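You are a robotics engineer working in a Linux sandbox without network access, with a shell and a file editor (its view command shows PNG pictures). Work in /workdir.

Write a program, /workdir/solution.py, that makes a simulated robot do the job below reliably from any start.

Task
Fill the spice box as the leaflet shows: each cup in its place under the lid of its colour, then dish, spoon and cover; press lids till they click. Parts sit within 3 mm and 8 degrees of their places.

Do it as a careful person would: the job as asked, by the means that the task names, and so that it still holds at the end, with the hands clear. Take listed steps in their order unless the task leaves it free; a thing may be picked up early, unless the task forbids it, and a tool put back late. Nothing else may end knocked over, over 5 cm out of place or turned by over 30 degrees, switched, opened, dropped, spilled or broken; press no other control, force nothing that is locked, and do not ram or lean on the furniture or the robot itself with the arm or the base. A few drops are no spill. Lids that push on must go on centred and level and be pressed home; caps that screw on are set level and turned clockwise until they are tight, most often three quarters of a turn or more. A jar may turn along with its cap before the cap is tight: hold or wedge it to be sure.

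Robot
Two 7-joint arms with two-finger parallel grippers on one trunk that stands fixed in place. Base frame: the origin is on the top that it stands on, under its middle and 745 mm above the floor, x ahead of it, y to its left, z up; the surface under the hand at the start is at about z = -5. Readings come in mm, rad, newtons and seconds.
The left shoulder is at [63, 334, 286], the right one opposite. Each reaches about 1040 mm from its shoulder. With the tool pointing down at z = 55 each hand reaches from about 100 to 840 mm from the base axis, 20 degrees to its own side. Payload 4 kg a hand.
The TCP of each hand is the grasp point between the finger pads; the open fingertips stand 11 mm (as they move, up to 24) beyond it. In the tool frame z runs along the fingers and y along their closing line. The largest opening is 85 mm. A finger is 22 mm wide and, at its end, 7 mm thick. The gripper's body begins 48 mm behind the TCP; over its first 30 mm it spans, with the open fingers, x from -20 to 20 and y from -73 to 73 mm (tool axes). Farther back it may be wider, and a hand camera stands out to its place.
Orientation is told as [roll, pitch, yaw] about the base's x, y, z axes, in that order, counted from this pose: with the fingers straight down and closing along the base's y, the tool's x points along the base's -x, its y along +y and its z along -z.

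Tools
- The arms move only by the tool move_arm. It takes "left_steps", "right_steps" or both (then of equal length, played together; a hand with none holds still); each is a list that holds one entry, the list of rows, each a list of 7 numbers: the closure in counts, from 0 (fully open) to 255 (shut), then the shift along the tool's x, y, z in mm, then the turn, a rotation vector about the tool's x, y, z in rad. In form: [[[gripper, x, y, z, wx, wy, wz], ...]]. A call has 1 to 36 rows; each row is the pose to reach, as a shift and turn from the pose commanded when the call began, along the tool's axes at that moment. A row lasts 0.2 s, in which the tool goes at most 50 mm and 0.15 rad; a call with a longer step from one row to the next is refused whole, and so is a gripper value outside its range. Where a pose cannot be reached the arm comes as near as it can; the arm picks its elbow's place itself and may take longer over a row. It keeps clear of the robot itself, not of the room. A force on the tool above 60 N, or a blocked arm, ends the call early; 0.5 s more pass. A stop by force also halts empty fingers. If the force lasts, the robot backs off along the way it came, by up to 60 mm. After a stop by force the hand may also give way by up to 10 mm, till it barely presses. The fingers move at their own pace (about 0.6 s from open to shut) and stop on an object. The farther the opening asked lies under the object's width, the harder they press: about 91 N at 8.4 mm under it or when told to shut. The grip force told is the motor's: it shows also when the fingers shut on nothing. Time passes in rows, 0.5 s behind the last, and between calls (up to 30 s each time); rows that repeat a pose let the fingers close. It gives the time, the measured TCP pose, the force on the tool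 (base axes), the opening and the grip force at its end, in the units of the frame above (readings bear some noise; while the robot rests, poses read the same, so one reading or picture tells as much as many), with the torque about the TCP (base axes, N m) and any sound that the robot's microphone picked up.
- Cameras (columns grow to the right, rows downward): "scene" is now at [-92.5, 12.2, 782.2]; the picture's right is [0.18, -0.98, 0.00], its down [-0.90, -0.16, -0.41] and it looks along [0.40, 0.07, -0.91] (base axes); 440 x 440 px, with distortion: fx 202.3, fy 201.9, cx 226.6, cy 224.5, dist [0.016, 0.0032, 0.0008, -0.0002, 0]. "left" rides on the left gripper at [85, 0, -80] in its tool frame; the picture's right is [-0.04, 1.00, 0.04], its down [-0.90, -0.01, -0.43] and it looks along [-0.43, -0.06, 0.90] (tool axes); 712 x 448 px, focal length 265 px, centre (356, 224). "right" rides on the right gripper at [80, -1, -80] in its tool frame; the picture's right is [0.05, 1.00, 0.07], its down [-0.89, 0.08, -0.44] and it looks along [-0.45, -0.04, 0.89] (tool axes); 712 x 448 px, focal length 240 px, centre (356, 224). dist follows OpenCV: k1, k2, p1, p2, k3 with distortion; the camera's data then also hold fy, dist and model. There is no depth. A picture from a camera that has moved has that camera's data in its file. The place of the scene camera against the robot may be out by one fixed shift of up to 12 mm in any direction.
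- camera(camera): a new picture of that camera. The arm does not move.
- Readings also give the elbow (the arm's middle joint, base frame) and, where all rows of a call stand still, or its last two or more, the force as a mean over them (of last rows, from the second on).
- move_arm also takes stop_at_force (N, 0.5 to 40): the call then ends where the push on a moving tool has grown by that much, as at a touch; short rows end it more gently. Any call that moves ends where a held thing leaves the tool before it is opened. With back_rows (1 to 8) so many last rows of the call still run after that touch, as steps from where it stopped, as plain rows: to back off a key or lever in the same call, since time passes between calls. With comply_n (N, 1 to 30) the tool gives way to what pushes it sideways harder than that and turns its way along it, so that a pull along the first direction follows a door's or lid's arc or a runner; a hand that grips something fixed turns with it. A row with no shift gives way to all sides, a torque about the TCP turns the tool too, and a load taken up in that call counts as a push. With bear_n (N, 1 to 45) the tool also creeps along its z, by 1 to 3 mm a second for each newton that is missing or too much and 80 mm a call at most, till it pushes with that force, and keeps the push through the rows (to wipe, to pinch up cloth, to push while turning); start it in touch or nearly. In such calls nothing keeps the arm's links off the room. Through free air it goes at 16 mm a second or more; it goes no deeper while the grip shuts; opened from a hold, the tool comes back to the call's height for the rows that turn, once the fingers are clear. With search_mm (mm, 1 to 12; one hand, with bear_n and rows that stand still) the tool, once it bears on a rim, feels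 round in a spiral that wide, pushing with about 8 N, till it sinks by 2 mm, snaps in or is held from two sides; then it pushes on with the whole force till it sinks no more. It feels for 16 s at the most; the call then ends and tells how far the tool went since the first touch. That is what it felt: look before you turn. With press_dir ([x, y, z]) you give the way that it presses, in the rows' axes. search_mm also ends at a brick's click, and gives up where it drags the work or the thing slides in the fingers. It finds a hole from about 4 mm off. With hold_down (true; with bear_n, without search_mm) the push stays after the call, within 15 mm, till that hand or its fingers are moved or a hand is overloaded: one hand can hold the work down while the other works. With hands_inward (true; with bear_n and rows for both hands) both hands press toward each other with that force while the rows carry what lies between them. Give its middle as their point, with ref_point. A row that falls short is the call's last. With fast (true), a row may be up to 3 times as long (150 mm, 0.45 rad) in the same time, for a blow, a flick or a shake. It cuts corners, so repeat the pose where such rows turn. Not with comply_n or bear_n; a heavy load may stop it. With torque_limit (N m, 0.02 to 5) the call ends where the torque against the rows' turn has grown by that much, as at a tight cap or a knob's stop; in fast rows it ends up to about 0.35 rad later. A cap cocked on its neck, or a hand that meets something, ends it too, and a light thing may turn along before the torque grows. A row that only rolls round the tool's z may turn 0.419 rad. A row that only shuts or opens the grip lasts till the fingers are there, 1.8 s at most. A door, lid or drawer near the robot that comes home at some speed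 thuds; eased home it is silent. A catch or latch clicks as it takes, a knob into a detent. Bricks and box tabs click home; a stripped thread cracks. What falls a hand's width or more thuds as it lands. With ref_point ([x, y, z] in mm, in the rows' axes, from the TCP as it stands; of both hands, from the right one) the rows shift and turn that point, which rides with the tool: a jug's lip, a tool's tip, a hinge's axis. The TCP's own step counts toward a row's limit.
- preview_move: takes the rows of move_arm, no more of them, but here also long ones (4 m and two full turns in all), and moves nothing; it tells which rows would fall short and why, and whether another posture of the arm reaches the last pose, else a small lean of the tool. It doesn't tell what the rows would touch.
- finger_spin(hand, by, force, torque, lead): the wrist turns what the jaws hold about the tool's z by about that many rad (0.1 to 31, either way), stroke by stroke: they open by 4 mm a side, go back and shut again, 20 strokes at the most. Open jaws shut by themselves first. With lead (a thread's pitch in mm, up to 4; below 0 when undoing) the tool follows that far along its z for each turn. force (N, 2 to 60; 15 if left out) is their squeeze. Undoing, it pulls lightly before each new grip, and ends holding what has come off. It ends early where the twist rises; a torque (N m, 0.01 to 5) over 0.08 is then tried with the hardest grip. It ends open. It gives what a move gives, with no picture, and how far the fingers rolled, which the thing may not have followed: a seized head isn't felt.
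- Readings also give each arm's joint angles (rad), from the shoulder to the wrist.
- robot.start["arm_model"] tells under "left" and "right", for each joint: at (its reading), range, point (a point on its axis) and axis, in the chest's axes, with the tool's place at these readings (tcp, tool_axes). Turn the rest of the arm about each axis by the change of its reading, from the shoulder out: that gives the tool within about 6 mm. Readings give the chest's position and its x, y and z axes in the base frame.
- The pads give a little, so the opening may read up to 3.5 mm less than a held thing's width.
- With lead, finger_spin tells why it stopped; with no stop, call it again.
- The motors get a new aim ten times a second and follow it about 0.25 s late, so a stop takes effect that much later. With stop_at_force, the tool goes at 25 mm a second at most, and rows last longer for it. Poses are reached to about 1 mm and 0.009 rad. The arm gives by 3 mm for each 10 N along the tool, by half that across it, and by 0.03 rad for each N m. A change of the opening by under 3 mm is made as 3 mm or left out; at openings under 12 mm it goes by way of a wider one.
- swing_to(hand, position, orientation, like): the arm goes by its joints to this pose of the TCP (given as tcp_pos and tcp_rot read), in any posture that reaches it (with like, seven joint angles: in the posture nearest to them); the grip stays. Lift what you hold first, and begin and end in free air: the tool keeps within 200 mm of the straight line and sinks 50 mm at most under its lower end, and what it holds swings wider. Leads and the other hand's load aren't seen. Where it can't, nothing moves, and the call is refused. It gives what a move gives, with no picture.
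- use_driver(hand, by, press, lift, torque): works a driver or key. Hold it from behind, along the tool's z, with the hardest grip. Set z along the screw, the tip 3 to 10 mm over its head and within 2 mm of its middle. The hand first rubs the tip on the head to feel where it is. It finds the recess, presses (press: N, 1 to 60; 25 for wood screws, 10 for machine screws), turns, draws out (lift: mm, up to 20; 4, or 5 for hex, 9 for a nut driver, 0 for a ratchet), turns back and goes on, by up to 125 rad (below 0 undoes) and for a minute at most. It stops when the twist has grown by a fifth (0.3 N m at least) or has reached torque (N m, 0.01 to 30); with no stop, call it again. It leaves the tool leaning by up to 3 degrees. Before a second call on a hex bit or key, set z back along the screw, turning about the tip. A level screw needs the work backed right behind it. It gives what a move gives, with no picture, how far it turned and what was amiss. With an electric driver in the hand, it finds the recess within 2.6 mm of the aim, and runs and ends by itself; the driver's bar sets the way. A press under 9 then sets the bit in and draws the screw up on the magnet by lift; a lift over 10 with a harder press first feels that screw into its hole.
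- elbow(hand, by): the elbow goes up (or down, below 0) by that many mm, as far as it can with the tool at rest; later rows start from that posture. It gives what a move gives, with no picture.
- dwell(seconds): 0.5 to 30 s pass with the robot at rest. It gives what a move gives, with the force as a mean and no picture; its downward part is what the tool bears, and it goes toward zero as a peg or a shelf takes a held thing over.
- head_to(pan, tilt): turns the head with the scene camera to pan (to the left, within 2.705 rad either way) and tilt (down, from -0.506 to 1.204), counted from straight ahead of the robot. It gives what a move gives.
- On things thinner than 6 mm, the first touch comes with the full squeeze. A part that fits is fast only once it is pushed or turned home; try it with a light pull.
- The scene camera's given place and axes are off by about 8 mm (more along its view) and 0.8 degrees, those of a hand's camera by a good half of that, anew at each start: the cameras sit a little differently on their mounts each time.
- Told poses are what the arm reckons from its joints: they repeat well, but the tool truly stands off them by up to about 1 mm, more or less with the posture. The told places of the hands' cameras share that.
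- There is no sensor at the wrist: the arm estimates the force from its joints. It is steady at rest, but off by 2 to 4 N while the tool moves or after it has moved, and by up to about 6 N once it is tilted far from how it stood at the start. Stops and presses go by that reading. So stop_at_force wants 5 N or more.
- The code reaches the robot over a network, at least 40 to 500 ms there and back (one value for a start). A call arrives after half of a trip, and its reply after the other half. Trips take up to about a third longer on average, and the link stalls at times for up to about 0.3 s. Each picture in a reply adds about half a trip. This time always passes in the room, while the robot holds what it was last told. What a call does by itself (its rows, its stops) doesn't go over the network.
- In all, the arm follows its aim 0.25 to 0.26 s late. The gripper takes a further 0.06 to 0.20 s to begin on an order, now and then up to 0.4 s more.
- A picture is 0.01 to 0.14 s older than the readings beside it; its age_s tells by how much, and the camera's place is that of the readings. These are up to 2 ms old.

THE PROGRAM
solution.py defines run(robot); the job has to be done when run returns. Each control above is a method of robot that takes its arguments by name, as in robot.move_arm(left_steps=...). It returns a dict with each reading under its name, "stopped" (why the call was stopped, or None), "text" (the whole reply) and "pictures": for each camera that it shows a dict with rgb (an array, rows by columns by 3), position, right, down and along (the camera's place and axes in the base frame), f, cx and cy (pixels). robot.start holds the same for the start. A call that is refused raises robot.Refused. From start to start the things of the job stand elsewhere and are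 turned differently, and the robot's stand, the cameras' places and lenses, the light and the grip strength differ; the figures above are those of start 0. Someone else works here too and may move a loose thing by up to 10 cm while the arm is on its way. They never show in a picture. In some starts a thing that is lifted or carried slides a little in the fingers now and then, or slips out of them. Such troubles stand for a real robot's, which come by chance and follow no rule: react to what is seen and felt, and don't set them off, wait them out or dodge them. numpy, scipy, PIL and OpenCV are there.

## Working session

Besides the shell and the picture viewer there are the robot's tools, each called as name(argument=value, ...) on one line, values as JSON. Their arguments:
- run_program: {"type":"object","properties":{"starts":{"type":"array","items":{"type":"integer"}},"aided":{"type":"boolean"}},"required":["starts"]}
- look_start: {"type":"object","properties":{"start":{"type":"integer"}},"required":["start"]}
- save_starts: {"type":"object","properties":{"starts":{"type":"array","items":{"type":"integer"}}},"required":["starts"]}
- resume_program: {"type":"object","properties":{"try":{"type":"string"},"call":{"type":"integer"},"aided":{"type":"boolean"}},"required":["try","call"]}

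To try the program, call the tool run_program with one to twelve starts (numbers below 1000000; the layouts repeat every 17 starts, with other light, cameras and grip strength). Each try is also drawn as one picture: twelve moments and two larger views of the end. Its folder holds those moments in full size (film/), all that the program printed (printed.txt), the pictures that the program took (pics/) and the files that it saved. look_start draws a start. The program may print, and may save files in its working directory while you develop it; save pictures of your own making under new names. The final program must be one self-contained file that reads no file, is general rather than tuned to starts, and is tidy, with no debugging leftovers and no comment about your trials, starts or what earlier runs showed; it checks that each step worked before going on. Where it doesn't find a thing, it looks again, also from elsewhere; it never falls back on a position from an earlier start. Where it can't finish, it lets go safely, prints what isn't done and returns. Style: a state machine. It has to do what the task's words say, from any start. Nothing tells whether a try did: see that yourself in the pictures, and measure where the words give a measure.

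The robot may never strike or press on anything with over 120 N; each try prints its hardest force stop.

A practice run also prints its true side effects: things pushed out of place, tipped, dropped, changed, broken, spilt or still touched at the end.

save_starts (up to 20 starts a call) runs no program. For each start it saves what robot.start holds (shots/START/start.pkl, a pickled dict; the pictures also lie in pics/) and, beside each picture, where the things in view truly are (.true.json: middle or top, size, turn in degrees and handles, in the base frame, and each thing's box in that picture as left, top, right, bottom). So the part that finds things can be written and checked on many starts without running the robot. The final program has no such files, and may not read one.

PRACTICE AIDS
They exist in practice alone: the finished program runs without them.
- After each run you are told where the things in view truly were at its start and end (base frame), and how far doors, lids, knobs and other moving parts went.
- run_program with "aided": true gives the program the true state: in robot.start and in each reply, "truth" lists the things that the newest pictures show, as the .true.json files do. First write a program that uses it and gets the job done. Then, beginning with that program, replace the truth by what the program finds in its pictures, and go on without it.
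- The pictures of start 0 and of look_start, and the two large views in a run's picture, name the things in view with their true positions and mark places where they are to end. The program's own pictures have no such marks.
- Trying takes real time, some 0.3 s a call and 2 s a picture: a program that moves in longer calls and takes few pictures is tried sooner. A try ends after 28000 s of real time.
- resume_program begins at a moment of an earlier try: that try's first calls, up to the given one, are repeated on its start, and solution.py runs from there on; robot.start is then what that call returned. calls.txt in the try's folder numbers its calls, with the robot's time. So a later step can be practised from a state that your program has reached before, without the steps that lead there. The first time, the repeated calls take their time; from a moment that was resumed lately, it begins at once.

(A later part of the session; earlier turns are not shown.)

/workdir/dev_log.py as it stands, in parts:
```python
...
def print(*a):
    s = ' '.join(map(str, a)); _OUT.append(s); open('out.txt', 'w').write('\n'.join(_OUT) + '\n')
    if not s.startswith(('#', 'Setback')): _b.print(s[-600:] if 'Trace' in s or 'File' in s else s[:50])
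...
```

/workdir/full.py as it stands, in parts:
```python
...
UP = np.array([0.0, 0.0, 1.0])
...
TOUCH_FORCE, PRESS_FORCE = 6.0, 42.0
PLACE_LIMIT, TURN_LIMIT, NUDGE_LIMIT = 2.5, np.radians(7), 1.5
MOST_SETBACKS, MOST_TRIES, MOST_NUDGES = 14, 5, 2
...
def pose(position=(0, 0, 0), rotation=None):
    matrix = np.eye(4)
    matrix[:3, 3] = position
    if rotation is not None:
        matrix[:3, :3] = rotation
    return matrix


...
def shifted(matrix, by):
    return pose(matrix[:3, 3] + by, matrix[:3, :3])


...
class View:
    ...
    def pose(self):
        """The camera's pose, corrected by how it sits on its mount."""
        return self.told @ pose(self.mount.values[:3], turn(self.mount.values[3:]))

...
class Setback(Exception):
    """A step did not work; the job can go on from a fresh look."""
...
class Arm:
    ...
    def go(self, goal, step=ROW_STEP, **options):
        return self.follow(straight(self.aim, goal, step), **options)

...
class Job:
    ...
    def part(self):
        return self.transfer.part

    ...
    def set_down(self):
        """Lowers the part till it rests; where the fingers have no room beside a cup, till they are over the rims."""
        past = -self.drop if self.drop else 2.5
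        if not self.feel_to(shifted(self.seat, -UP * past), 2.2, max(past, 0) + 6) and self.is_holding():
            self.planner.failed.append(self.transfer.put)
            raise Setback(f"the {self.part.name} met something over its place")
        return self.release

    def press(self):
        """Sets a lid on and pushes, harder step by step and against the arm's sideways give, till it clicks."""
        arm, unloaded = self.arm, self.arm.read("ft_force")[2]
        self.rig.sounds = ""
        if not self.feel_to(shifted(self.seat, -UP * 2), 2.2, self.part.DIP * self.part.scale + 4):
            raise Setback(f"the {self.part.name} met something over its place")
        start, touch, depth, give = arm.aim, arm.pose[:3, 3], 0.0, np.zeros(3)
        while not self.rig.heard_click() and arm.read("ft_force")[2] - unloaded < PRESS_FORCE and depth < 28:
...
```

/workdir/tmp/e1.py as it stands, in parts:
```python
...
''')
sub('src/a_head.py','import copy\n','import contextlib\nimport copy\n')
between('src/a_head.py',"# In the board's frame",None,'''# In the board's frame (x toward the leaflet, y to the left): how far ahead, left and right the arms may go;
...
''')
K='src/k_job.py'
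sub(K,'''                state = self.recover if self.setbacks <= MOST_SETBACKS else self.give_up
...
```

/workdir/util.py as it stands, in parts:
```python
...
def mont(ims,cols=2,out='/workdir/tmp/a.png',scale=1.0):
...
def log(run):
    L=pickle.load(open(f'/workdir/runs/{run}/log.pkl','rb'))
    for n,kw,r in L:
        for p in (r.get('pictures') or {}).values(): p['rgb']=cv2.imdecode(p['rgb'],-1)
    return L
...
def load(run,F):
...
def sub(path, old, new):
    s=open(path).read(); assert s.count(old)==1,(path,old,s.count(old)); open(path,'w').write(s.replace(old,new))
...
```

```bash
cd /workdir && ls runs/029_start11043 runs/029_start11043/film | head -30; cat t27.py; python3 - <<'E'
from util import *
mont([cv2.imread(f'runs/029_start11043/pics/{n}_right.png')[60:380,180:540] for n in (522,529,536,541)],4,scale=1.0)
E
```

```text
runs/029_start11043:
calls.txt
film
film.png
pics
printed.txt
solution.py

runs/029_start11043/film:
00_0s.png
01_34s.png
02_61s.png
03_122s.png
04_156s.png
05_232s.png
06_288s.png
07_405s.png
08_505s.png
09_709s.png
10_833s.png
11_963s.png
from util import *
import full as F,sys,glob
from full import *
np.set_printoptions(precision=1)
for d in sorted(glob.glob(f'runs/{sys.argv[1]}_*')):
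    run=d[5:]; SN=pickle.load(open(f'{d}/snap.pkl','rb')); out=[]
    for S,N in zip(SN,SN[1:]):
        m=N['parts']['tin'][2][:2,3]-S['parts']['tin'][2][:2,3]
        if np.hypot(*m)>1.3: out.append(f"{S['n']} {S['name']} {S['transfer'] and S['transfer'][0]} {m}")
    sh=[]
    for S in SN:
        if S['name']=='sight' and S['transfer'][0] in('Dish','Cover') and S['transfer'][8] and len(sys.argv)>2:
            job,b,view,L=restore(run,S['n'],F,'sight'); v=view(S['n']+1); h=job.hold
            v.hide_solid(apply(v.tool,job.part.at(h.frame).beads()[:,:3])); sh.append(round(float(Edges(b.box_top,v,1).share),2))
    print(run,round(SN[-1]['size'][0],2),sh,out)
```

View /workdir/tmp/a.png

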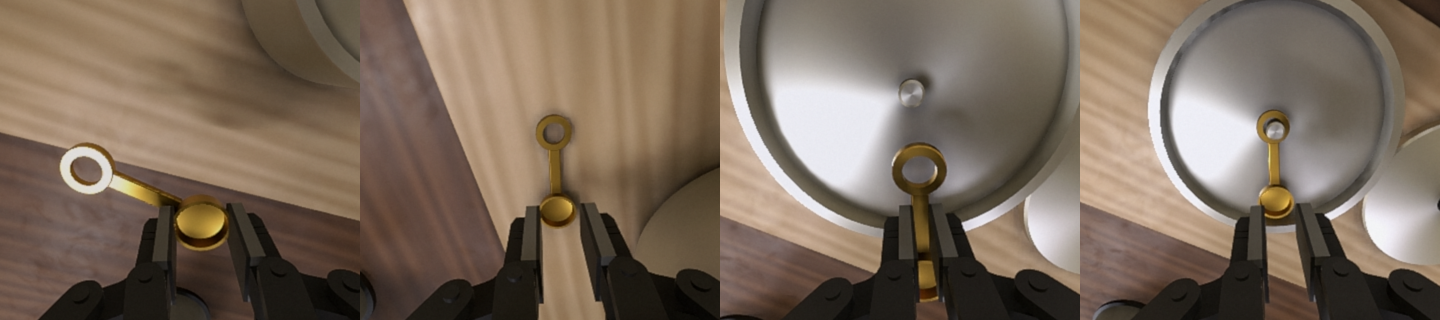

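```bash
cd /workdir && cat > t36.py <<'E'
from util import *
import sys,glob
import full as F
from full import *
np.set_printoptions(precision=1)
for d in sorted(sum((glob.glob(f'runs/{a}_*') for a in sys.argv[1:]),[])):
    SN=pickle.load(open(f'{d}/snap.pkl','rb')); out=[]; L=pickle.load(open(f'{d}/log.pkl','rb'))
    for P,S,N in zip(SN,SN[1:],SN[2:]):
        m=N['parts']['tin'][2][:3,3]-S['parts']['tin'][2][:3,3]
        if S['name']=='inspect' and S['transfer'][0]=='Spoon':
            put=S['transfer'][6]; f=np.array(L[P['n']][2][('left','right')[S['transfer'][3]]+'_ft_force'])
            out.append(f"spoon {(put[:3,:3].T@m)[:2]} F {put[:3,:3].T@f}")
        if S['name']=='inspect' and S['transfer'][0] in('Cover','Dish'):
            k=S['transfer'][0].lower(); below='dish' if k=='cover' else 'tin'
            if k in N['parts']: out.append(f"{k} {N['parts'][k][2][:2,3]-S['parts'][below][2][:2,3]}")
    print(d[5:],*out)
E
python3 t36.py 025 026 030
```

```text
025_start37 dish [0.4 0.6] spoon [-0.4 -0.9] F [ 1.4 -0.6 -4.5] cover [ 0.8 -0.8]
025_start38 dish [0.9 0.3] spoon [ 0.  -0.4] F [ 0.   1.1 -0.4] cover [ 0.6 -0.2]
025_start39 dish [ 0.4 -0.2] spoon [ 0.2 -0.5] F [ 0.6  0.9 -3. ] cover [0.5 0.2]
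025_start40 dish [0.3 0.2] spoon [-0.1 -0.1] F [-2.2 -0.5 -4.8] cover [-0.   0.4]
025_start41 dish [ 0.1 -0.4] spoon [-0.2 -0. ] F [-1.2  1.3 -1.1] cover [-0.7 -0.1]
025_start51 dish [ 0.9 -0.4] spoon [0.3 0.5] F [ 0.1 -1.2 -2. ] cover [ 0.4 -0.3]
025_start52 dish [0.6 0.8] spoon [0.3 1.2] F [-1.  -0.7 -4.8] cover [0.2 0.4]
025_start53 dish [ 0.7 -0.4] spoon [-0.2 -0.1] F [ 0.3  0.6 -2.1] cover [0.3 0.1]
026_start42 dish [-0.1  0.2] spoon [-0.2  1. ] F [-0.7  1.2  0.7] cover [-0.1  0.4]
026_start43 dish [-0.2  0.1] spoon [-0.1  0.1] F [ 0.8 -0.8  0.5] cover [ 0.7 -0. ]
026_start44 dish [ 0.8 -0.3] spoon [-0.1 -1.3] F [-0.4  0.8 -5.3] cover [ 0.5 -0.5]
026_start45 dish [-0.1 -0.1] spoon [ 0.  -0.3] F [ 0.6 -0.1 -2.4] cover [-0.3  0.2]
026_start46 dish [ 0.4 -0.1] spoon [-0.2  0. ] F [-0.6 -0.8 -6.4] cover [ 0.3 -0.4]
026_start47 dish [-0.2 -1.2] spoon [ 0.2 -0.1] F [-0.8  1.5 -3.4] cover [ 0.4 -0.4]
026_start48 dish [0.3 0.3] spoon [-0.4  0.6] F [ 0.3 -1.9 -5.3] cover [-0.1  0.4]
026_start49 dish [ 0.9 -0.3] spoon [0.1 0.2] F [-0.1 -1.5 -4.2] cover [0.3 0.4]
026_start50 dish [0.4 0.2] spoon [ 0.4 -0.9] F [-1.  -0.5 -4.8] cover [ 0.1 -0.8]
026_start58 dish [0.8 0.5] spoon [-0.1  0. ] F [-2.5 -0.3 -0.3] cover [ 0.2 -0.2]
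026_start70 dish [ 0.6 -0.3] spoon [0.1 0.1] F [-1.3 -1.4 -1.1] cover [-0.3 -0.3]
030_start10039 dish [ 0.2 -0.2] spoon [0.1 0.8] F [ 0.5 -1.  -3.3] cover [0.3 0.1]
030_start11043 dish [ 0.2 -0.2] spoon [-0.5 -2.2] F [ 0.  -0.2 -4. ] cover [ 0.6 -0.2]
```

```bash
cd /workdir && python3 - <<'E'
from util import *
sub('src/k_job.py','''            raise Setback(f"the {self.part.name} met something over its place")
        return self.release

    def press''','''            raise Setback(f"the {self.part.name} met something over its place")
        return self.ease_off if self.transfer.grip.sink else self.release

    def ease_off(self):
        """Takes the fingertips off what lies under a flat part, so that they don't drag it as they open."""
        arm = self.arm
        arm.go(shifted(arm.aim, UP * (arm.pose[2, 3] - arm.aim[2, 3] + 1)), 3)
        return self.release

    def press''')
sub('src/a_head.py','np.radians(7), 1.5','np.radians(7), 1.3')
E
sh build.sh; cat full.py dev_log.py > solution.py; python3 -c "print([(s,s%17) for s in range(13000,13020)])"; cat sm.sh
```

```text
[(13000, 12), (13001, 13), (13002, 14), (13003, 15), (13004, 16), (13005, 0), (13006, 1), (13007, 2), (13008, 3), (13009, 4), (13010, 5), (13011, 6), (13012, 7), (13013, 8), (13014, 9), (13015, 10), (13016, 11), (13017, 12), (13018, 13), (13019, 14)]
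for d in runs/$1_start*; do echo "== ${d#runs/} relays $(grep -c RELAY $d/out.txt) nudges $(grep -c 's nudge' $d/out.txt) $(grep "^# true_off" $d/out.txt | tail -1) max $(grep 's measure_cups' $d/out.txt | tail -1 | python3 -c "
import sys,re,math
print(max([round(math.hypot(*map(float,m.split())),1) for m in re.findall(r'\[(.*?)\]',sys.stdin.read())] or [-1]))")"; grep -E "Setback|Trace|Error|REFUSED|dbg" $d/out.txt | sed 's/Setback in //; s/was stopped on its way: stopped in row//; s/; the commanded.*//' | cut -c1-120 | uniq -c | head -${2:-7}; done
```

run_program(starts=[13000,13001,13002,13003,13004,13005,13006,13007,13008,13009,13014,13015])

```text
start 13000: the program ran to its end; ended at 887 s after 428 calls; force stops 0; side effects: none; picture: runs/031_start13000/film.png
truly, at the start (base frame, mm): spice tin middle [371.0, -69.0, 33.0], turned -101.0 degrees; yellow turmeric cup middle [243.0, 62.0, 15.0], turned -112.0 degrees; red chilli cup middle [521.0, 323.0, 15.0], turned -102.0 degrees; green coriander cup middle [240.0, 313.0, 15.0], turned 120.0 degrees; white ginger cup middle [346.0, 390.0, 8.0], turned 48.0 degrees; blue mustard cup middle [254.0, 202.0, 15.0], turned 102.0 degrees; orange cumin cup middle [160.0, 201.0, 8.0], turned 4.0 degrees; black pepper cup middle [426.0, 352.0, 15.0], turned -11.0 degrees; inner dish middle [403.0, 155.0, 7.0], turned -63.0 degrees; brass spice spoon middle [248.0, -17.0, 4.0], turned 95.0 degrees; yellow cup lid middle [234.0, -191.0, 8.0], turned 90.0 degrees; red cup lid middle [593.0, -371.0, 1.0], turned -54.0 degrees; green cup lid middle [246.0, -125.0, 8.0], turned -39.0 degrees; white cup lid middle [283.0, -351.0, 8.0], turned -134.0 degrees; blue cup lid middle [314.0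, -470.0, 7.0], turned -127.0 degrees; orange cup lid middle [198.0, -399.0, 8.0], turned -39.0 degrees
truly, at the end (base frame, mm): spice tin middle [371.0, -68.0, 33.0], turned -101.0 degrees; spice tin cover middle [371.0, -68.0, 73.0], turned 7.0 degrees; red tray middle [239.0, -747.0, 1.0], turned -134.0 degrees; yellow towel middle [-9.0, -706.0, 12.0], its own corners [[7.0, -816.0, -8.0], [60.0, -764.0, 6.0], [-57.0, -577.0, -8.0], [16.0, -782.0, 34.0]], 18% lying open
The spice box is filled and closed.

start 13001: the program ran to its end; ended at 958 s after 527 calls; force stops 0; side effects: none; picture: runs/031_start13001/film.png
truly, at the start (base frame, mm): spice tin middle [392.0, -47.0, 38.0], turned -89.0 degrees; yellow turmeric cup middle [202.0, 382.0, 11.0], turned -21.0 degrees; red chilli cup middle [320.0, 376.0, 15.0], turned -124.0 degrees; green coriander cup middle [187.0, 147.0, 16.0], turned 139.0 degrees; white ginger cup middle [333.0, 307.0, 19.0], turned -76.0 degrees; blue mustard cup middle [237.0, 35.0, 19.0], turned -178.0 degrees; orange cumin cup middle [183.0, 261.0, 16.0], turned 98.0 degrees; black pepper cup middle [475.0, 373.0, 18.0], turned -85.0 degrees; inner dish middle [376.0, 152.0, 10.0], turned -145.0 degrees; brass spice spoon middle [245.0, -46.0, 7.0], turned -104.0 degrees; yellow cup lid middle [380.0, -485.0, 4.0], turned 24.0 degrees; red cup lid middle [593.0, -278.0, 4.0], turned 178.0 degrees; green cup lid middle [143.0, -173.0, 4.0], turned -17.0 degrees; white cup lid middle [226.0, -378.0, 10.0], turned 57.0 degrees; blue cup lid middle [266.0, -178.0, 12.0], turned -13.0 degrees; orange cup lid middle [343.0, -392.0, 12.0], turned 68.0 degrees
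truly, at the end (base frame, mm): spice tin middle [393.0, -46.0, 38.0], turned -89.0 degrees; yellow turmeric cup middle [393.0, -46.0, 23.0], turned -62.0 degrees; red chilli cup middle [428.0, -87.0, 23.0], turned -116.0 degrees; green coriander cup middle [446.0, -35.0, 23.0], turned 134.0 degrees; white ginger cup middle [410.0, 6.0, 23.0], turned -169.0 degrees; blue mustard cup middle [356.0, -5.0, 23.0], turned -168.0 degrees; orange cumin cup middle [340.0, -57.0, 23.0], turned 32.0 degrees; inner dish middle [392.0, -45.0, 68.0], turned -166.0 degrees; brass spice spoon middle [367.0, -62.0, 69.0], turned -147.0 degrees; yellow cup lid middle [393.0, -46.0, 46.0], turned 94.0 degrees; red cup lid middle [428.0, -87.0, 46.0], turned -134.0 degrees; green cup lid middle [446.0, -35.0, 46.0], turned 22.0 degrees; white cup lid middle [410.0, 6.0, 46.0], turned -46.0 degrees; blue cup lid middle [356.0, -5.0, 46.0], turned 9.0 degrees; orange cup lid middle [340.0, -57.0, 46.0], turned 124.0 degrees; black cup lid middle [375.0, -98.0, 46.0], turned -138.0 degrees
The spice box is filled and closed.

start 13002: the program ran to its end; ended at 913 s after 476 calls; force stops 0; side effects: none; picture: runs/031_start13002/film.png
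truly, at the start (base frame, mm): spice tin middle [366.0, -289.0, 40.0], turned -91.0 degrees; yellow turmeric cup middle [88.0, -96.0, 14.0], turned -74.0 degrees; red chilli cup middle [214.0, -38.0, 21.0], turned -107.0 degrees; green coriander cup middle [136.0, 53.0, 19.0], turned -40.0 degrees; white ginger cup middle [344.0, 44.0, 21.0], turned 176.0 degrees; blue mustard cup middle [206.0, -217.0, 21.0], turned -35.0 degrees; orange cumin cup middle [278.0, 101.0, 21.0], turned -84.0 degrees; black pepper cup middle [410.0, 71.0, 21.0], turned 44.0 degrees; inner dish middle [349.0, -95.0, 12.0], turned 49.0 degrees; brass spice spoon middle [206.0, -295.0, 9.0], turned 155.0 degrees; yellow cup lid middle [441.0, -679.0, 14.0], turned 166.0 degrees; red cup lid middle [314.0, -669.0, 14.0], turned -159.0 degrees; green cup lid middle [208.0, -496.0, 14.0], turned 44.0 degrees; white cup lid middle [215.0, -369.0, 14.0], turned 82.0 degrees; blue cup lid middle [218.0, -611.0, 14.0], turned 140.0 degrees; orange cup lid middle [368.0, -701.0, 14.0], turned 138.0 degrees
truly, at the end (base frame, mm): spice tin middle [365.0, -288.0, 40.0], turned -91.0 degrees; inner dish middle [366.0, -288.0, 69.0], turned 21.0 degrees; brass spice spoon middle [341.0, -304.0, 70.0], turned -146.0 degrees; spice tin cover middle [365.0, -288.0, 83.0], turned 52.0 degrees
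The spice box is filled and closed.

start 13003: the program ran to its end; ended at 933 s after 510 calls; force stops 0; side effects: none; picture: runs/031_start13003/film.png
truly, at the start (base frame, mm): spice tin middle [397.0, -206.0, 44.0], turned -80.0 degrees; yellow turmeric cup middle [127.0, 9.0, 17.0], turned 71.0 degrees; red chilli cup middle [338.0, 229.0, 22.0], turned 104.0 degrees; green coriander cup middle [103.0, -92.0, 17.0], turned 173.0 degrees; white ginger cup middle [239.0, -114.0, 25.0], turned 81.0 degrees; blue mustard cup middle [234.0, -19.0, 25.0], turned 68.0 degrees; orange cumin cup middle [291.0, 113.0, 25.0], turned -101.0 degrees; black pepper cup middle [491.0, 202.0, 23.0], turned -32.0 degrees; inner dish middle [393.0, -4.0, 16.0], turned -67.0 degrees; brass spice spoon middle [239.0, -209.0, 12.0], turned 93.0 degrees; yellow cup lid middle [239.0, -291.0, 18.0], turned 160.0 degrees; red cup lid middle [478.0, -583.0, 18.0], turned 108.0 degrees; green cup lid middle [330.0, -569.0, 18.0], turned 59.0 degrees; blue cup lid middle [264.0, -370.0, 18.0], turned -11.0 degrees; orange cup lid middle [403.0, -558.0, 18.0], turned 158.0 degrees; black cup lid middle [188.0, -410.0, 14.0], turned -18.0 degrees
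truly, at the end (base frame, mm): spice tin middle [396.0, -205.0, 44.0], turned -80.0 degrees; inner dish middle [395.0, -204.0, 75.0], turned -89.0 degrees; brass spice spoon middle [370.0, -222.0, 75.0], turned -145.0 degrees; spice tin cover middle [396.0, -205.0, 89.0], turned -121.0 degrees; yellow towel middle [68.0, -895.0, 20.0], its own corners [[98.0, -1002.0, 0.0], [144.0, -944.0, 14.0], [6.0, -773.0, 0.0], [103.0, -967.0, 42.0]], 18% lying open
The spice box is filled and closed.

start 13004: the program ran to its end; ended at 1272 s after 615 calls; force stops 0; side effects: none; picture: runs/031_start13004/film.png
truly, at the start (base frame, mm): spice tin middle [462.0, 220.0, 37.0], turned -44.0 degrees; yellow turmeric cup middle [331.0, 529.0, 10.0], turned 114.0 degrees; red chilli cup middle [619.0, 521.0, 18.0], turned 160.0 degrees; green coriander cup middle [700.0, 531.0, 18.0], turned -41.0 degrees; white ginger cup middle [488.0, 513.0, 18.0], turned -78.0 degrees; blue mustard cup middle [398.0, 403.0, 18.0], turned -39.0 degrees; orange cumin cup middle [441.0, 676.0, 10.0], turned 137.0 degrees; black pepper cup middle [803.0, 420.0, 14.0], turned 145.0 degrees; inner dish middle [577.0, 383.0, 9.0], turned 85.0 degrees; brass spice spoon middle [346.0, 339.0, 6.0], turned 33.0 degrees; yellow cup lid middle [236.0, 227.0, 11.0], turned 129.0 degrees; red cup lid middle [424.0, -95.0, 3.0], turned -70.0 degrees; green cup lid middle [103.0, 75.0, 11.0], turned 83.0 degrees; white cup lid middle [283.0, 278.0, 11.0], turned 71.0 degrees; blue cup lid middle [114.0, -42.0, 3.0], turned 151.0 degrees; orange cup lid middle [165.0, 50.0, 11.0], turned -45.0 degrees
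truly, at the end (base frame, mm): spice tin middle [464.0, 222.0, 37.0], turned -43.0 degrees; spice tin cover middle [464.0, 222.0, 81.0], turned -147.0 degrees
The spice box is filled and closed.

start 13005: the program ran to its end; ended at 859 s after 467 calls; force stops 0; side effects: none; picture: runs/031_start13005/film.png
truly, at the start (base frame, mm): spice tin middle [398.0, 21.0, 35.0], turned -91.0 degrees; yellow turmeric cup middle [165.0, 290.0, 11.0], turned -86.0 degrees; red chilli cup middle [426.0, 461.0, 17.0], turned 118.0 degrees; green coriander cup middle [117.0, 193.0, 11.0], turned -115.0 degrees; white ginger cup middle [498.0, 371.0, 18.0], turned -107.0 degrees; blue mustard cup middle [255.0, 152.0, 18.0], turned -2.0 degrees; orange cumin cup middle [368.0, 372.0, 18.0], turned -27.0 degrees; black pepper cup middle [253.0, 405.0, 18.0], turned 49.0 degrees; inner dish middle [423.0, 242.0, 11.0], turned -28.0 degrees; brass spice spoon middle [266.0, 64.0, 8.0], turned -93.0 degrees; yellow cup lid middle [311.0, -324.0, 12.0], turned 177.0 degrees; red cup lid middle [554.0, -286.0, 4.0], turned 50.0 degrees; green cup lid middle [176.0, -98.0, 9.0], turned 85.0 degrees; white cup lid middle [100.0, -203.0, 4.0], turned 148.0 degrees; blue cup lid middle [199.0, -292.0, 12.0], turned -107.0 degrees; orange cup lid middle [379.0, -283.0, 12.0], turned -77.0 degrees
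truly, at the end (base frame, mm): spice tin middle [398.0, 19.0, 35.0], turned -91.0 degrees; inner dish middle [399.0, 19.0, 62.0], turned -51.0 degrees; brass spice spoon middle [376.0, 7.0, 62.0], turned -154.0 degrees; spice tin cover middle [398.0, 19.0, 74.0], turned -55.0 degrees; red tray middle [199.0, -692.0, 5.0], turned -102.0 degrees; yellow towel middle [-19.0, -607.0, 16.0], its own corners [[-6.0, -718.0, -4.0], [48.0, -667.0, 9.0], [-64.0, -477.0, -4.0], [4.0, -684.0, 38.0]], 18% lying open
The spice box is filled and closed.

start 13006: the program ran to its end; ended at 1083 s after 529 calls; force stops 0; side effects: none; picture: runs/031_start13006/film.png
truly, at the start (base frame, mm): spice tin middle [367.0, 121.0, 45.0], turned 98.0 degrees; yellow turmeric cup middle [264.0, 229.0, 26.0], turned 17.0 degrees; red chilli cup middle [436.0, 538.0, 23.0], turned 80.0 degrees; green coriander cup middle [170.0, 340.0, 18.0], turned -148.0 degrees; white ginger cup middle [240.0, 292.0, 26.0], turned 173.0 degrees; blue mustard cup middle [343.0, 462.0, 26.0], turned 60.0 degrees; orange cumin cup middle [123.0, 443.0, 18.0], turned -56.0 degrees; black pepper cup middle [525.0, 493.0, 24.0], turned -54.0 degrees; inner dish middle [398.0, 327.0, 16.0], turned 101.0 degrees; brass spice spoon middle [227.0, 131.0, 13.0], turned -96.0 degrees; yellow cup lid middle [236.0, -28.0, 18.0], turned 14.0 degrees; red cup lid middle [503.0, -234.0, 17.0], turned -124.0 degrees; green cup lid middle [401.0, -231.0, 18.0], turned -114.0 degrees; white cup lid middle [203.0, -194.0, 18.0], turned -175.0 degrees; blue cup lid middle [319.0, -283.0, 15.0], turned 82.0 degrees; orange cup lid middle [143.0, -3.0, 11.0], turned -54.0 degrees
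truly, at the end (base frame, mm): spice tin middle [366.0, 121.0, 45.0], turned 98.0 degrees; inner dish middle [366.0, 121.0, 75.0], turned 74.0 degrees; brass spice spoon middle [339.0, 106.0, 76.0], turned -151.0 degrees; spice tin cover middle [366.0, 121.0, 89.0], turned 122.0 degrees; red tray middle [241.0, -579.0, 10.0], turned -86.0 degrees; yellow towel middle [26.0, -540.0, 20.0], its own corners [[47.0, -650.0, 1.0], [97.0, -595.0, 14.0], [-27.0, -414.0, 1.0], [54.0, -615.0, 43.0]], 18% lying open
The spice box is filled and closed.

start 13007: the program ran to its end; ended at 842 s after 448 calls; force stops 0; side effects: none; picture: runs/031_start13007/film.png
truly, at the start (base frame, mm): spice tin middle [351.0, -11.0, 37.0], turned -89.0 degrees; yellow turmeric cup middle [11.0, 182.0, 11.0], turned -143.0 degrees; red chilli cup middle [351.0, 394.0, 19.0], turned -18.0 degrees; green coriander cup middle [254.0, 256.0, 19.0], turned -119.0 degrees; white ginger cup middle [217.0, 71.0, 19.0], turned 43.0 degrees; blue mustard cup middle [305.0, 316.0, 19.0], turned -179.0 degrees; orange cumin cup middle [475.0, 337.0, 19.0], turned 13.0 degrees; black pepper cup middle [255.0, 137.0, 19.0], turned -144.0 degrees; inner dish middle [394.0, 172.0, 11.0], turned 79.0 degrees; brass spice spoon middle [221.0, -4.0, 7.0], turned 80.0 degrees; yellow cup lid middle [200.0, -247.0, 12.0], turned -177.0 degrees; red cup lid middle [553.0, -325.0, 4.0], turned -138.0 degrees; green cup lid middle [224.0, -370.0, 12.0], turned 86.0 degrees; white cup lid middle [333.0, -354.0, 12.0], turned 128.0 degrees; blue cup lid middle [242.0, -103.0, 12.0], turned 42.0 degrees; orange cup lid middle [114.0, -139.0, 4.0], turned 152.0 degrees
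truly, at the end (base frame, mm): spice tin middle [353.0, -12.0, 37.0], turned -89.0 degrees; spice tin cover middle [353.0, -12.0, 79.0], turned 62.0 degrees; red tray middle [191.0, -678.0, 4.0], turned -84.0 degrees
The spice box is filled and closed.

start 13008: the program ran to its end; ended at 1310 s after 603 calls; force stops 0; side effects: none; picture: runs/031_start13008/film.png
truly, at the start (base frame, mm): spice tin middle [406.0, -255.0, 42.0], turned -66.0 degrees; yellow turmeric cup middle [180.0, 12.0, 23.0], turned -49.0 degrees; red chilli cup middle [383.0, 145.0, 23.0], turned -144.0 degrees; green coriander cup middle [139.0, -190.0, 16.0], turned 101.0 degrees; white ginger cup middle [287.0, 29.0, 23.0], turned 37.0 degrees; blue mustard cup middle [190.0, 109.0, 23.0], turned 70.0 degrees; orange cumin cup middle [242.0, -198.0, 23.0], turned 116.0 degrees; black pepper cup middle [470.0, 77.0, 23.0], turned -69.0 degrees; inner dish middle [388.0, -60.0, 14.0], turned -48.0 degrees; brass spice spoon middle [258.0, -304.0, 10.0], turned 89.0 degrees; yellow cup lid middle [270.0, -401.0, 16.0], turned -29.0 degrees; red cup lid middle [519.0, -695.0, 15.0], turned 57.0 degrees; green cup lid middle [177.0, -429.0, 8.0], turned 4.0 degrees; blue cup lid middle [382.0, -623.0, 16.0], turned 67.0 degrees; orange cup lid middle [448.0, -636.0, 16.0], turned 11.0 degrees; black cup lid middle [147.0, -665.0, 8.0], turned 5.0 degrees
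truly, at the end (base frame, mm): spice tin middle [404.0, -253.0, 42.0], turned -66.0 degrees; inner dish middle [404.0, -253.0, 73.0], turned -76.0 degrees; brass spice spoon middle [380.0, -272.0, 74.0], turned -143.0 degrees; spice tin cover middle [404.0, -253.0, 87.0], turned -46.0 degrees
The spice box is filled and closed.

start 13009: the program ran to its end; ended at 877 s after 486 calls; force stops 0; side effects: none; picture: runs/031_start13009/film.png
truly, at the start (base frame, mm): spice tin middle [370.0, -83.0, 31.0], turned -86.0 degrees; yellow turmeric cup middle [132.0, 107.0, 6.0], turned 123.0 degrees; red chilli cup middle [365.0, 334.0, 11.0], turned -106.0 degrees; green coriander cup middle [230.0, 182.0, 14.0], turned -67.0 degrees; white ginger cup middle [275.0, 329.0, 11.0], turned -164.0 degrees; blue mustard cup middle [133.0, -251.0, 6.0], turned 170.0 degrees; orange cumin cup middle [141.0, 189.0, 9.0], turned -77.0 degrees; black pepper cup middle [449.0, 333.0, 12.0], turned -44.0 degrees; inner dish middle [363.0, 87.0, 6.0], turned 50.0 degrees; brass spice spoon middle [238.0, -63.0, 3.0], turned -62.0 degrees; yellow cup lid middle [328.0, -503.0, 4.0], turned -172.0 degrees; red cup lid middle [500.0, -515.0, 0.0], turned 163.0 degrees; green cup lid middle [242.0, -168.0, 7.0], turned -160.0 degrees; white cup lid middle [235.0, -265.0, 7.0], turned 56.0 degrees; blue cup lid middle [217.0, -465.0, 7.0], turned 80.0 degrees; orange cup lid middle [381.0, -401.0, 7.0], turned 81.0 degrees
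truly, at the end (base frame, mm): spice tin middle [370.0, -83.0, 31.0], turned -86.0 degrees; spice tin cover middle [370.0, -83.0, 71.0], turned 116.0 degrees; red tray middle [303.0, -760.0, 0.0], turned -101.0 degrees; yellow towel middle [60.0, -780.0, 11.0], its own corners [[90.0, -887.0, -9.0], [135.0, -829.0, 5.0], [-4.0, -658.0, -9.0], [94.0, -852.0, 33.0]], 18% lying open
The spice box is filled and closed.

start 13014: the program ran to its end; ended at 1397 s after 720 calls; force stops 0; side effects: none; picture: runs/031_start13014/film.png
truly, at the start (base frame, mm): spice tin middle [380.0, -48.0, 32.0], turned -107.0 degrees; yellow turmeric cup middle [275.0, 264.0, 15.0], turned -166.0 degrees; red chilli cup middle [485.0, 366.0, 12.0], turned -35.0 degrees; green coriander cup middle [190.0, 229.0, 12.0], turned 6.0 degrees; white ginger cup middle [368.0, 384.0, 12.0], turned -30.0 degrees; blue mustard cup middle [280.0, 342.0, 15.0], turned -125.0 degrees; orange cumin cup middle [378.0, 286.0, 15.0], turned 40.0 degrees; black pepper cup middle [243.0, 63.0, 15.0], turned -19.0 degrees; inner dish middle [406.0, 152.0, 7.0], turned -171.0 degrees; brass spice spoon middle [238.0, 6.0, 4.0], turned 159.0 degrees; yellow cup lid middle [269.0, -468.0, 1.0], turned 108.0 degrees; red cup lid middle [229.0, -104.0, 8.0], turned -92.0 degrees; green cup lid middle [360.0, -368.0, 8.0], turned -92.0 degrees; white cup lid middle [150.0, -400.0, 8.0], turned 119.0 degrees; blue cup lid middle [421.0, -399.0, 8.0], turned 15.0 degrees; orange cup lid middle [205.0, -197.0, 8.0], turned -64.0 degrees
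truly, at the end (base frame, mm): spice tin middle [381.0, -46.0, 32.0], turned -107.0 degrees; yellow turmeric cup middle [383.0, -46.0, 19.0], turned 165.0 degrees; red chilli cup middle [408.0, -87.0, 19.0], turned -106.0 degrees; green coriander cup middle [431.0, -43.0, 19.0], turned -62.0 degrees; white ginger cup middle [404.0, -2.0, 19.0], turned -156.0 degrees; blue mustard cup middle [353.0, -4.0, 19.0], turned -167.0 degrees; orange cumin cup middle [331.0, -49.0, 19.0], turned -24.0 degrees; black pepper cup middle [359.0, -89.0, 19.0], turned -21.0 degrees; inner dish middle [406.0, 152.0, 7.0], turned -171.0 degrees; brass spice spoon middle [238.0, 6.0, 4.0], turned 159.0 degrees; yellow cup lid middle [383.0, -46.0, 40.0], turned -177.0 degrees; red cup lid middle [408.0, -87.0, 40.0], turned -33.0 degrees; green cup lid middle [431.0, -43.0, 40.0], turned -93.0 degrees; white cup lid middle [404.0, -2.0, 40.0], turned 151.0 degrees; blue cup lid middle [353.0, -4.0, 40.0], turned -10.0 degrees; orange cup lid middle [205.0, -197.0, 8.0], turned -64.0 degrees
Not fitted: orange lid, dish, spoon, cover.

start 13015: the program ran to its end; ended at 1114 s after 536 calls; force stops 0; side effects: none; picture: runs/031_start13015/film.png
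truly, at the start (base frame, mm): spice tin middle [388.0, -10.0, 40.0], turned -99.0 degrees; yellow turmeric cup middle [190.0, 353.0, 21.0], turned -154.0 degrees; red chilli cup middle [257.0, 143.0, 21.0], turned -157.0 degrees; green coriander cup middle [61.0, 86.0, 13.0], turned -3.0 degrees; white ginger cup middle [369.0, 408.0, 13.0], turned 37.0 degrees; blue mustard cup middle [219.0, 55.0, 21.0], turned -168.0 degrees; orange cumin cup middle [364.0, 312.0, 21.0], turned -47.0 degrees; black pepper cup middle [467.0, 353.0, 21.0], turned 35.0 degrees; inner dish middle [397.0, 173.0, 12.0], turned -2.0 degrees; brass spice spoon middle [261.0, -41.0, 8.0], turned -77.0 degrees; yellow cup lid middle [335.0, -387.0, 13.0], turned 32.0 degrees; red cup lid middle [603.0, -362.0, 5.0], turned -55.0 degrees; green cup lid middle [237.0, -120.0, 13.0], turned 51.0 degrees; white cup lid middle [106.0, -217.0, 5.0], turned 31.0 degrees; blue cup lid middle [424.0, -432.0, 12.0], turned -135.0 degrees; orange cup lid middle [272.0, -187.0, 13.0], turned -154.0 degrees
truly, at the end (base frame, mm): spice tin middle [388.0, -9.0, 40.0], turned -100.0 degrees; yellow turmeric cup middle [388.0, -9.0, 25.0], turned 177.0 degrees; green coriander cup middle [441.0, 5.0, 25.0], turned -103.0 degrees; white ginger cup middle [403.0, 44.0, 25.0], turned -80.0 degrees; blue mustard cup middle [351.0, 30.0, 25.0], turned -156.0 degrees; orange cumin cup middle [335.0, -22.0, 25.0], turned -35.0 degrees; black pepper cup middle [373.0, -62.0, 25.0], turned 79.0 degrees; inner dish middle [388.0, -8.0, 70.0], turned -16.0 degrees; brass spice spoon middle [362.0, -26.0, 70.0], turned -145.0 degrees; yellow cup lid middle [388.0, -9.0, 48.0], turned 93.0 degrees; red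 cup lid middle [426.0, -49.0, 48.0], turned -22.0 degrees; green cup lid middle [441.0, 5.0, 48.0], turned 56.0 degrees; white cup lid middle [403.0, 44.0, 48.0], turned -51.0 degrees; blue cup lid middle [351.0, 30.0, 48.0], turned -60.0 degrees; orange cup lid middle [335.0, -22.0, 48.0], turned -116.0 degrees; black cup lid middle [373.0, -62.0, 48.0], turned 96.0 degrees
The spice box is filled and closed.
```

```bash
cd /workdir && sh sm.sh 031 9; python3 t36.py 031 | cut -c1-60; grep -n -A70 "choose blue lid" runs/031_start13014/out.txt | cut -c1-130 | sed -n 6,50p
```

```text
== 031_start13000 relays 0 nudges 2  max 1.2
== 031_start13001 relays 3 nudges 4  max 1.2
      1 carry: the left arm  5 (left hand): the held thing left the tool
== 031_start13002 relays 1 nudges 4  max 1.0
== 031_start13003 relays 2 nudges 5  max 1.1
      1 sight: the orange cup has slid in the fingers
== 031_start13004 relays 14 nudges 1  max 1.3
      1 carry: the left arm  17 (left hand): the held thing left the tool
      8 approach: the green cup lies a little differently
      1 sight: the green cup has slid in the fingers
      1 carry: the left arm  5 (left hand): the held thing left the tool
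      1 carry: the left arm  13 (left hand): the held thing left the tool
      1 approach: the orange lid is no longer where it was
== 031_start13005 relays 3 nudges 2  max 1.3
      1 carry: the right arm  4 (right hand): the held thing left the tool
== 031_start13006 relays 2 nudges 1  max 1.2
      1 line_up: the yellow cup was stopped over its place: stopped in row 12 (right hand): the held thing left the tool
      1 carry: the right arm  1 (right hand): the held thing left the tool
      1 carry: the left arm  12 (left hand): the held thing left the tool
      1 approach: the spoon lies a little differently
== 031_start13007 relays 2 nudges 1  max 1.3
      1 approach: the spoon lies a little differently
== 031_start13008 relays 6 nudges 4  max 1.1
      2 approach: the left arm finds no way to the green lid
      1 grasp: the fingers shut to 0.0 mm on the white lid
      1 approach: the left arm finds no way to the white lid
      1 carry: the right arm  10 (right hand): the held thing left the tool
      1 sight: the blue lid has slid in the fingers
== 031_start13009 relays 2 nudges 2  max 1.2
      1 sight: the orange cup has slid in the fingers
== 031_start13014 relays 2 nudges 0  max -1
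      1 search_widely: not to be seen: orange lid
      1 grasp: the fingers shut to 0.0 mm on the orange cup
      2 approach: the left arm finds no way to the white lid
      1 choose: no hand can get at the orange lid
      1 search_widely: not to be seen: orange lid
      1 choose: no hand can get at the orange lid
      1 search_widely: not to be seen: orange lid
      1 choose: no hand can get at the orange lid
      1 search_widely: not to be seen: orange lid
== 031_start13015 relays 2 nudges 5  max 0.8
      1 grasp: the fingers shut to 0.0 mm on the red lid
031_start13000 dish [0.2 0.1] spoon [-0.1  0.4] F [-0.8  1.3
031_start13001 dish [-0.1  0.9] spoon [-0.  -0.4] F [ 0.1  1
031_start13002 dish [-0.3  0.2] spoon [ 0.1 -0.3] F [-0.   0
031_start13003 dish [-0.3  0.4] spoon [0. 0.] F [0.3 0.2 1.9
031_start13004 dish [-0.2  0.6] spoon [ 0.2 -0. ] F [-0.7 -0
031_start13005 dish [ 0.9 -0.8] spoon [ 0.6 -0.1] F [ 1.9 -3
031_start13006 dish [ 0.1 -0.5] spoon [0.  0.1] F [ 0.6 -1.3
031_start13007 dish [ 0.4 -0.8] spoon [-0.1 -0.1] F [0.5 1.3
031_start13008 dish [-0.2  0.4] spoon [-0.2 -0. ] F [-0.2 -0
031_start13009 dish [1.  0.9] spoon [ 0.9 -0.4] F [0.9 0.6 0
031_start13014
031_start13015 dish [-0.2  0.5] spoon [ 0.  -0.2] F [-0.5 -0
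103-#428 841s inspect  sup 0.00 off [-0.9  0.1  0. ]
104-#429 841s choose black lid left risk 1.4 w 14.4 drop 0 cost 7.2 
105-#429 857s approach  sup 0.64
106-#435 864s grasp width 14.0 f 95.8
107-#441 869s sight hold [-0. -0.  0.  0.] q 0.81 held  tin 
108-#443 885s press dz [ 0.3 -0.3  0.7] F [-0.3, -1.3, 1.5] snap
109-#454 889s inspect  sup 0.00 off [-0.2 -0.3  0. ]
110-#455 889s choose 
111-Setback in choose: no hand can get at the orange lid
112-#455 889s recover 
113-#455 889s choose 
114-#455 889s search s 0.958 n 17
115-#455 1036s search_widely 
116-Setback in search_widely: not to be seen: orange lid
117-#537 1036s recover 
118-#537 1036s choose 
119-Setback in choose: no hand can get at the orange lid
120-#537 1036s recover 
121-#537 1036s choose 
122-#537 1036s search s 0.958 n 17
123-#537 1206s search_widely 
124-Setback in search_widely: not to be seen: orange lid
125-#626 1206s recover 
126-#626 1206s choose 
127-Setback in choose: no hand can get at the orange lid
128-#626 1206s recover 
129-#626 1206s choose 
130-#626 1206s search s 0.958 n 17
131-#626 1379s search_widely 
132-Setback in search_widely: not to be seen: orange lid
133-#716 1379s recover 
134-#716 1379s choose 
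135-Not fitted: orange lid, dish, spoon, cover.
```

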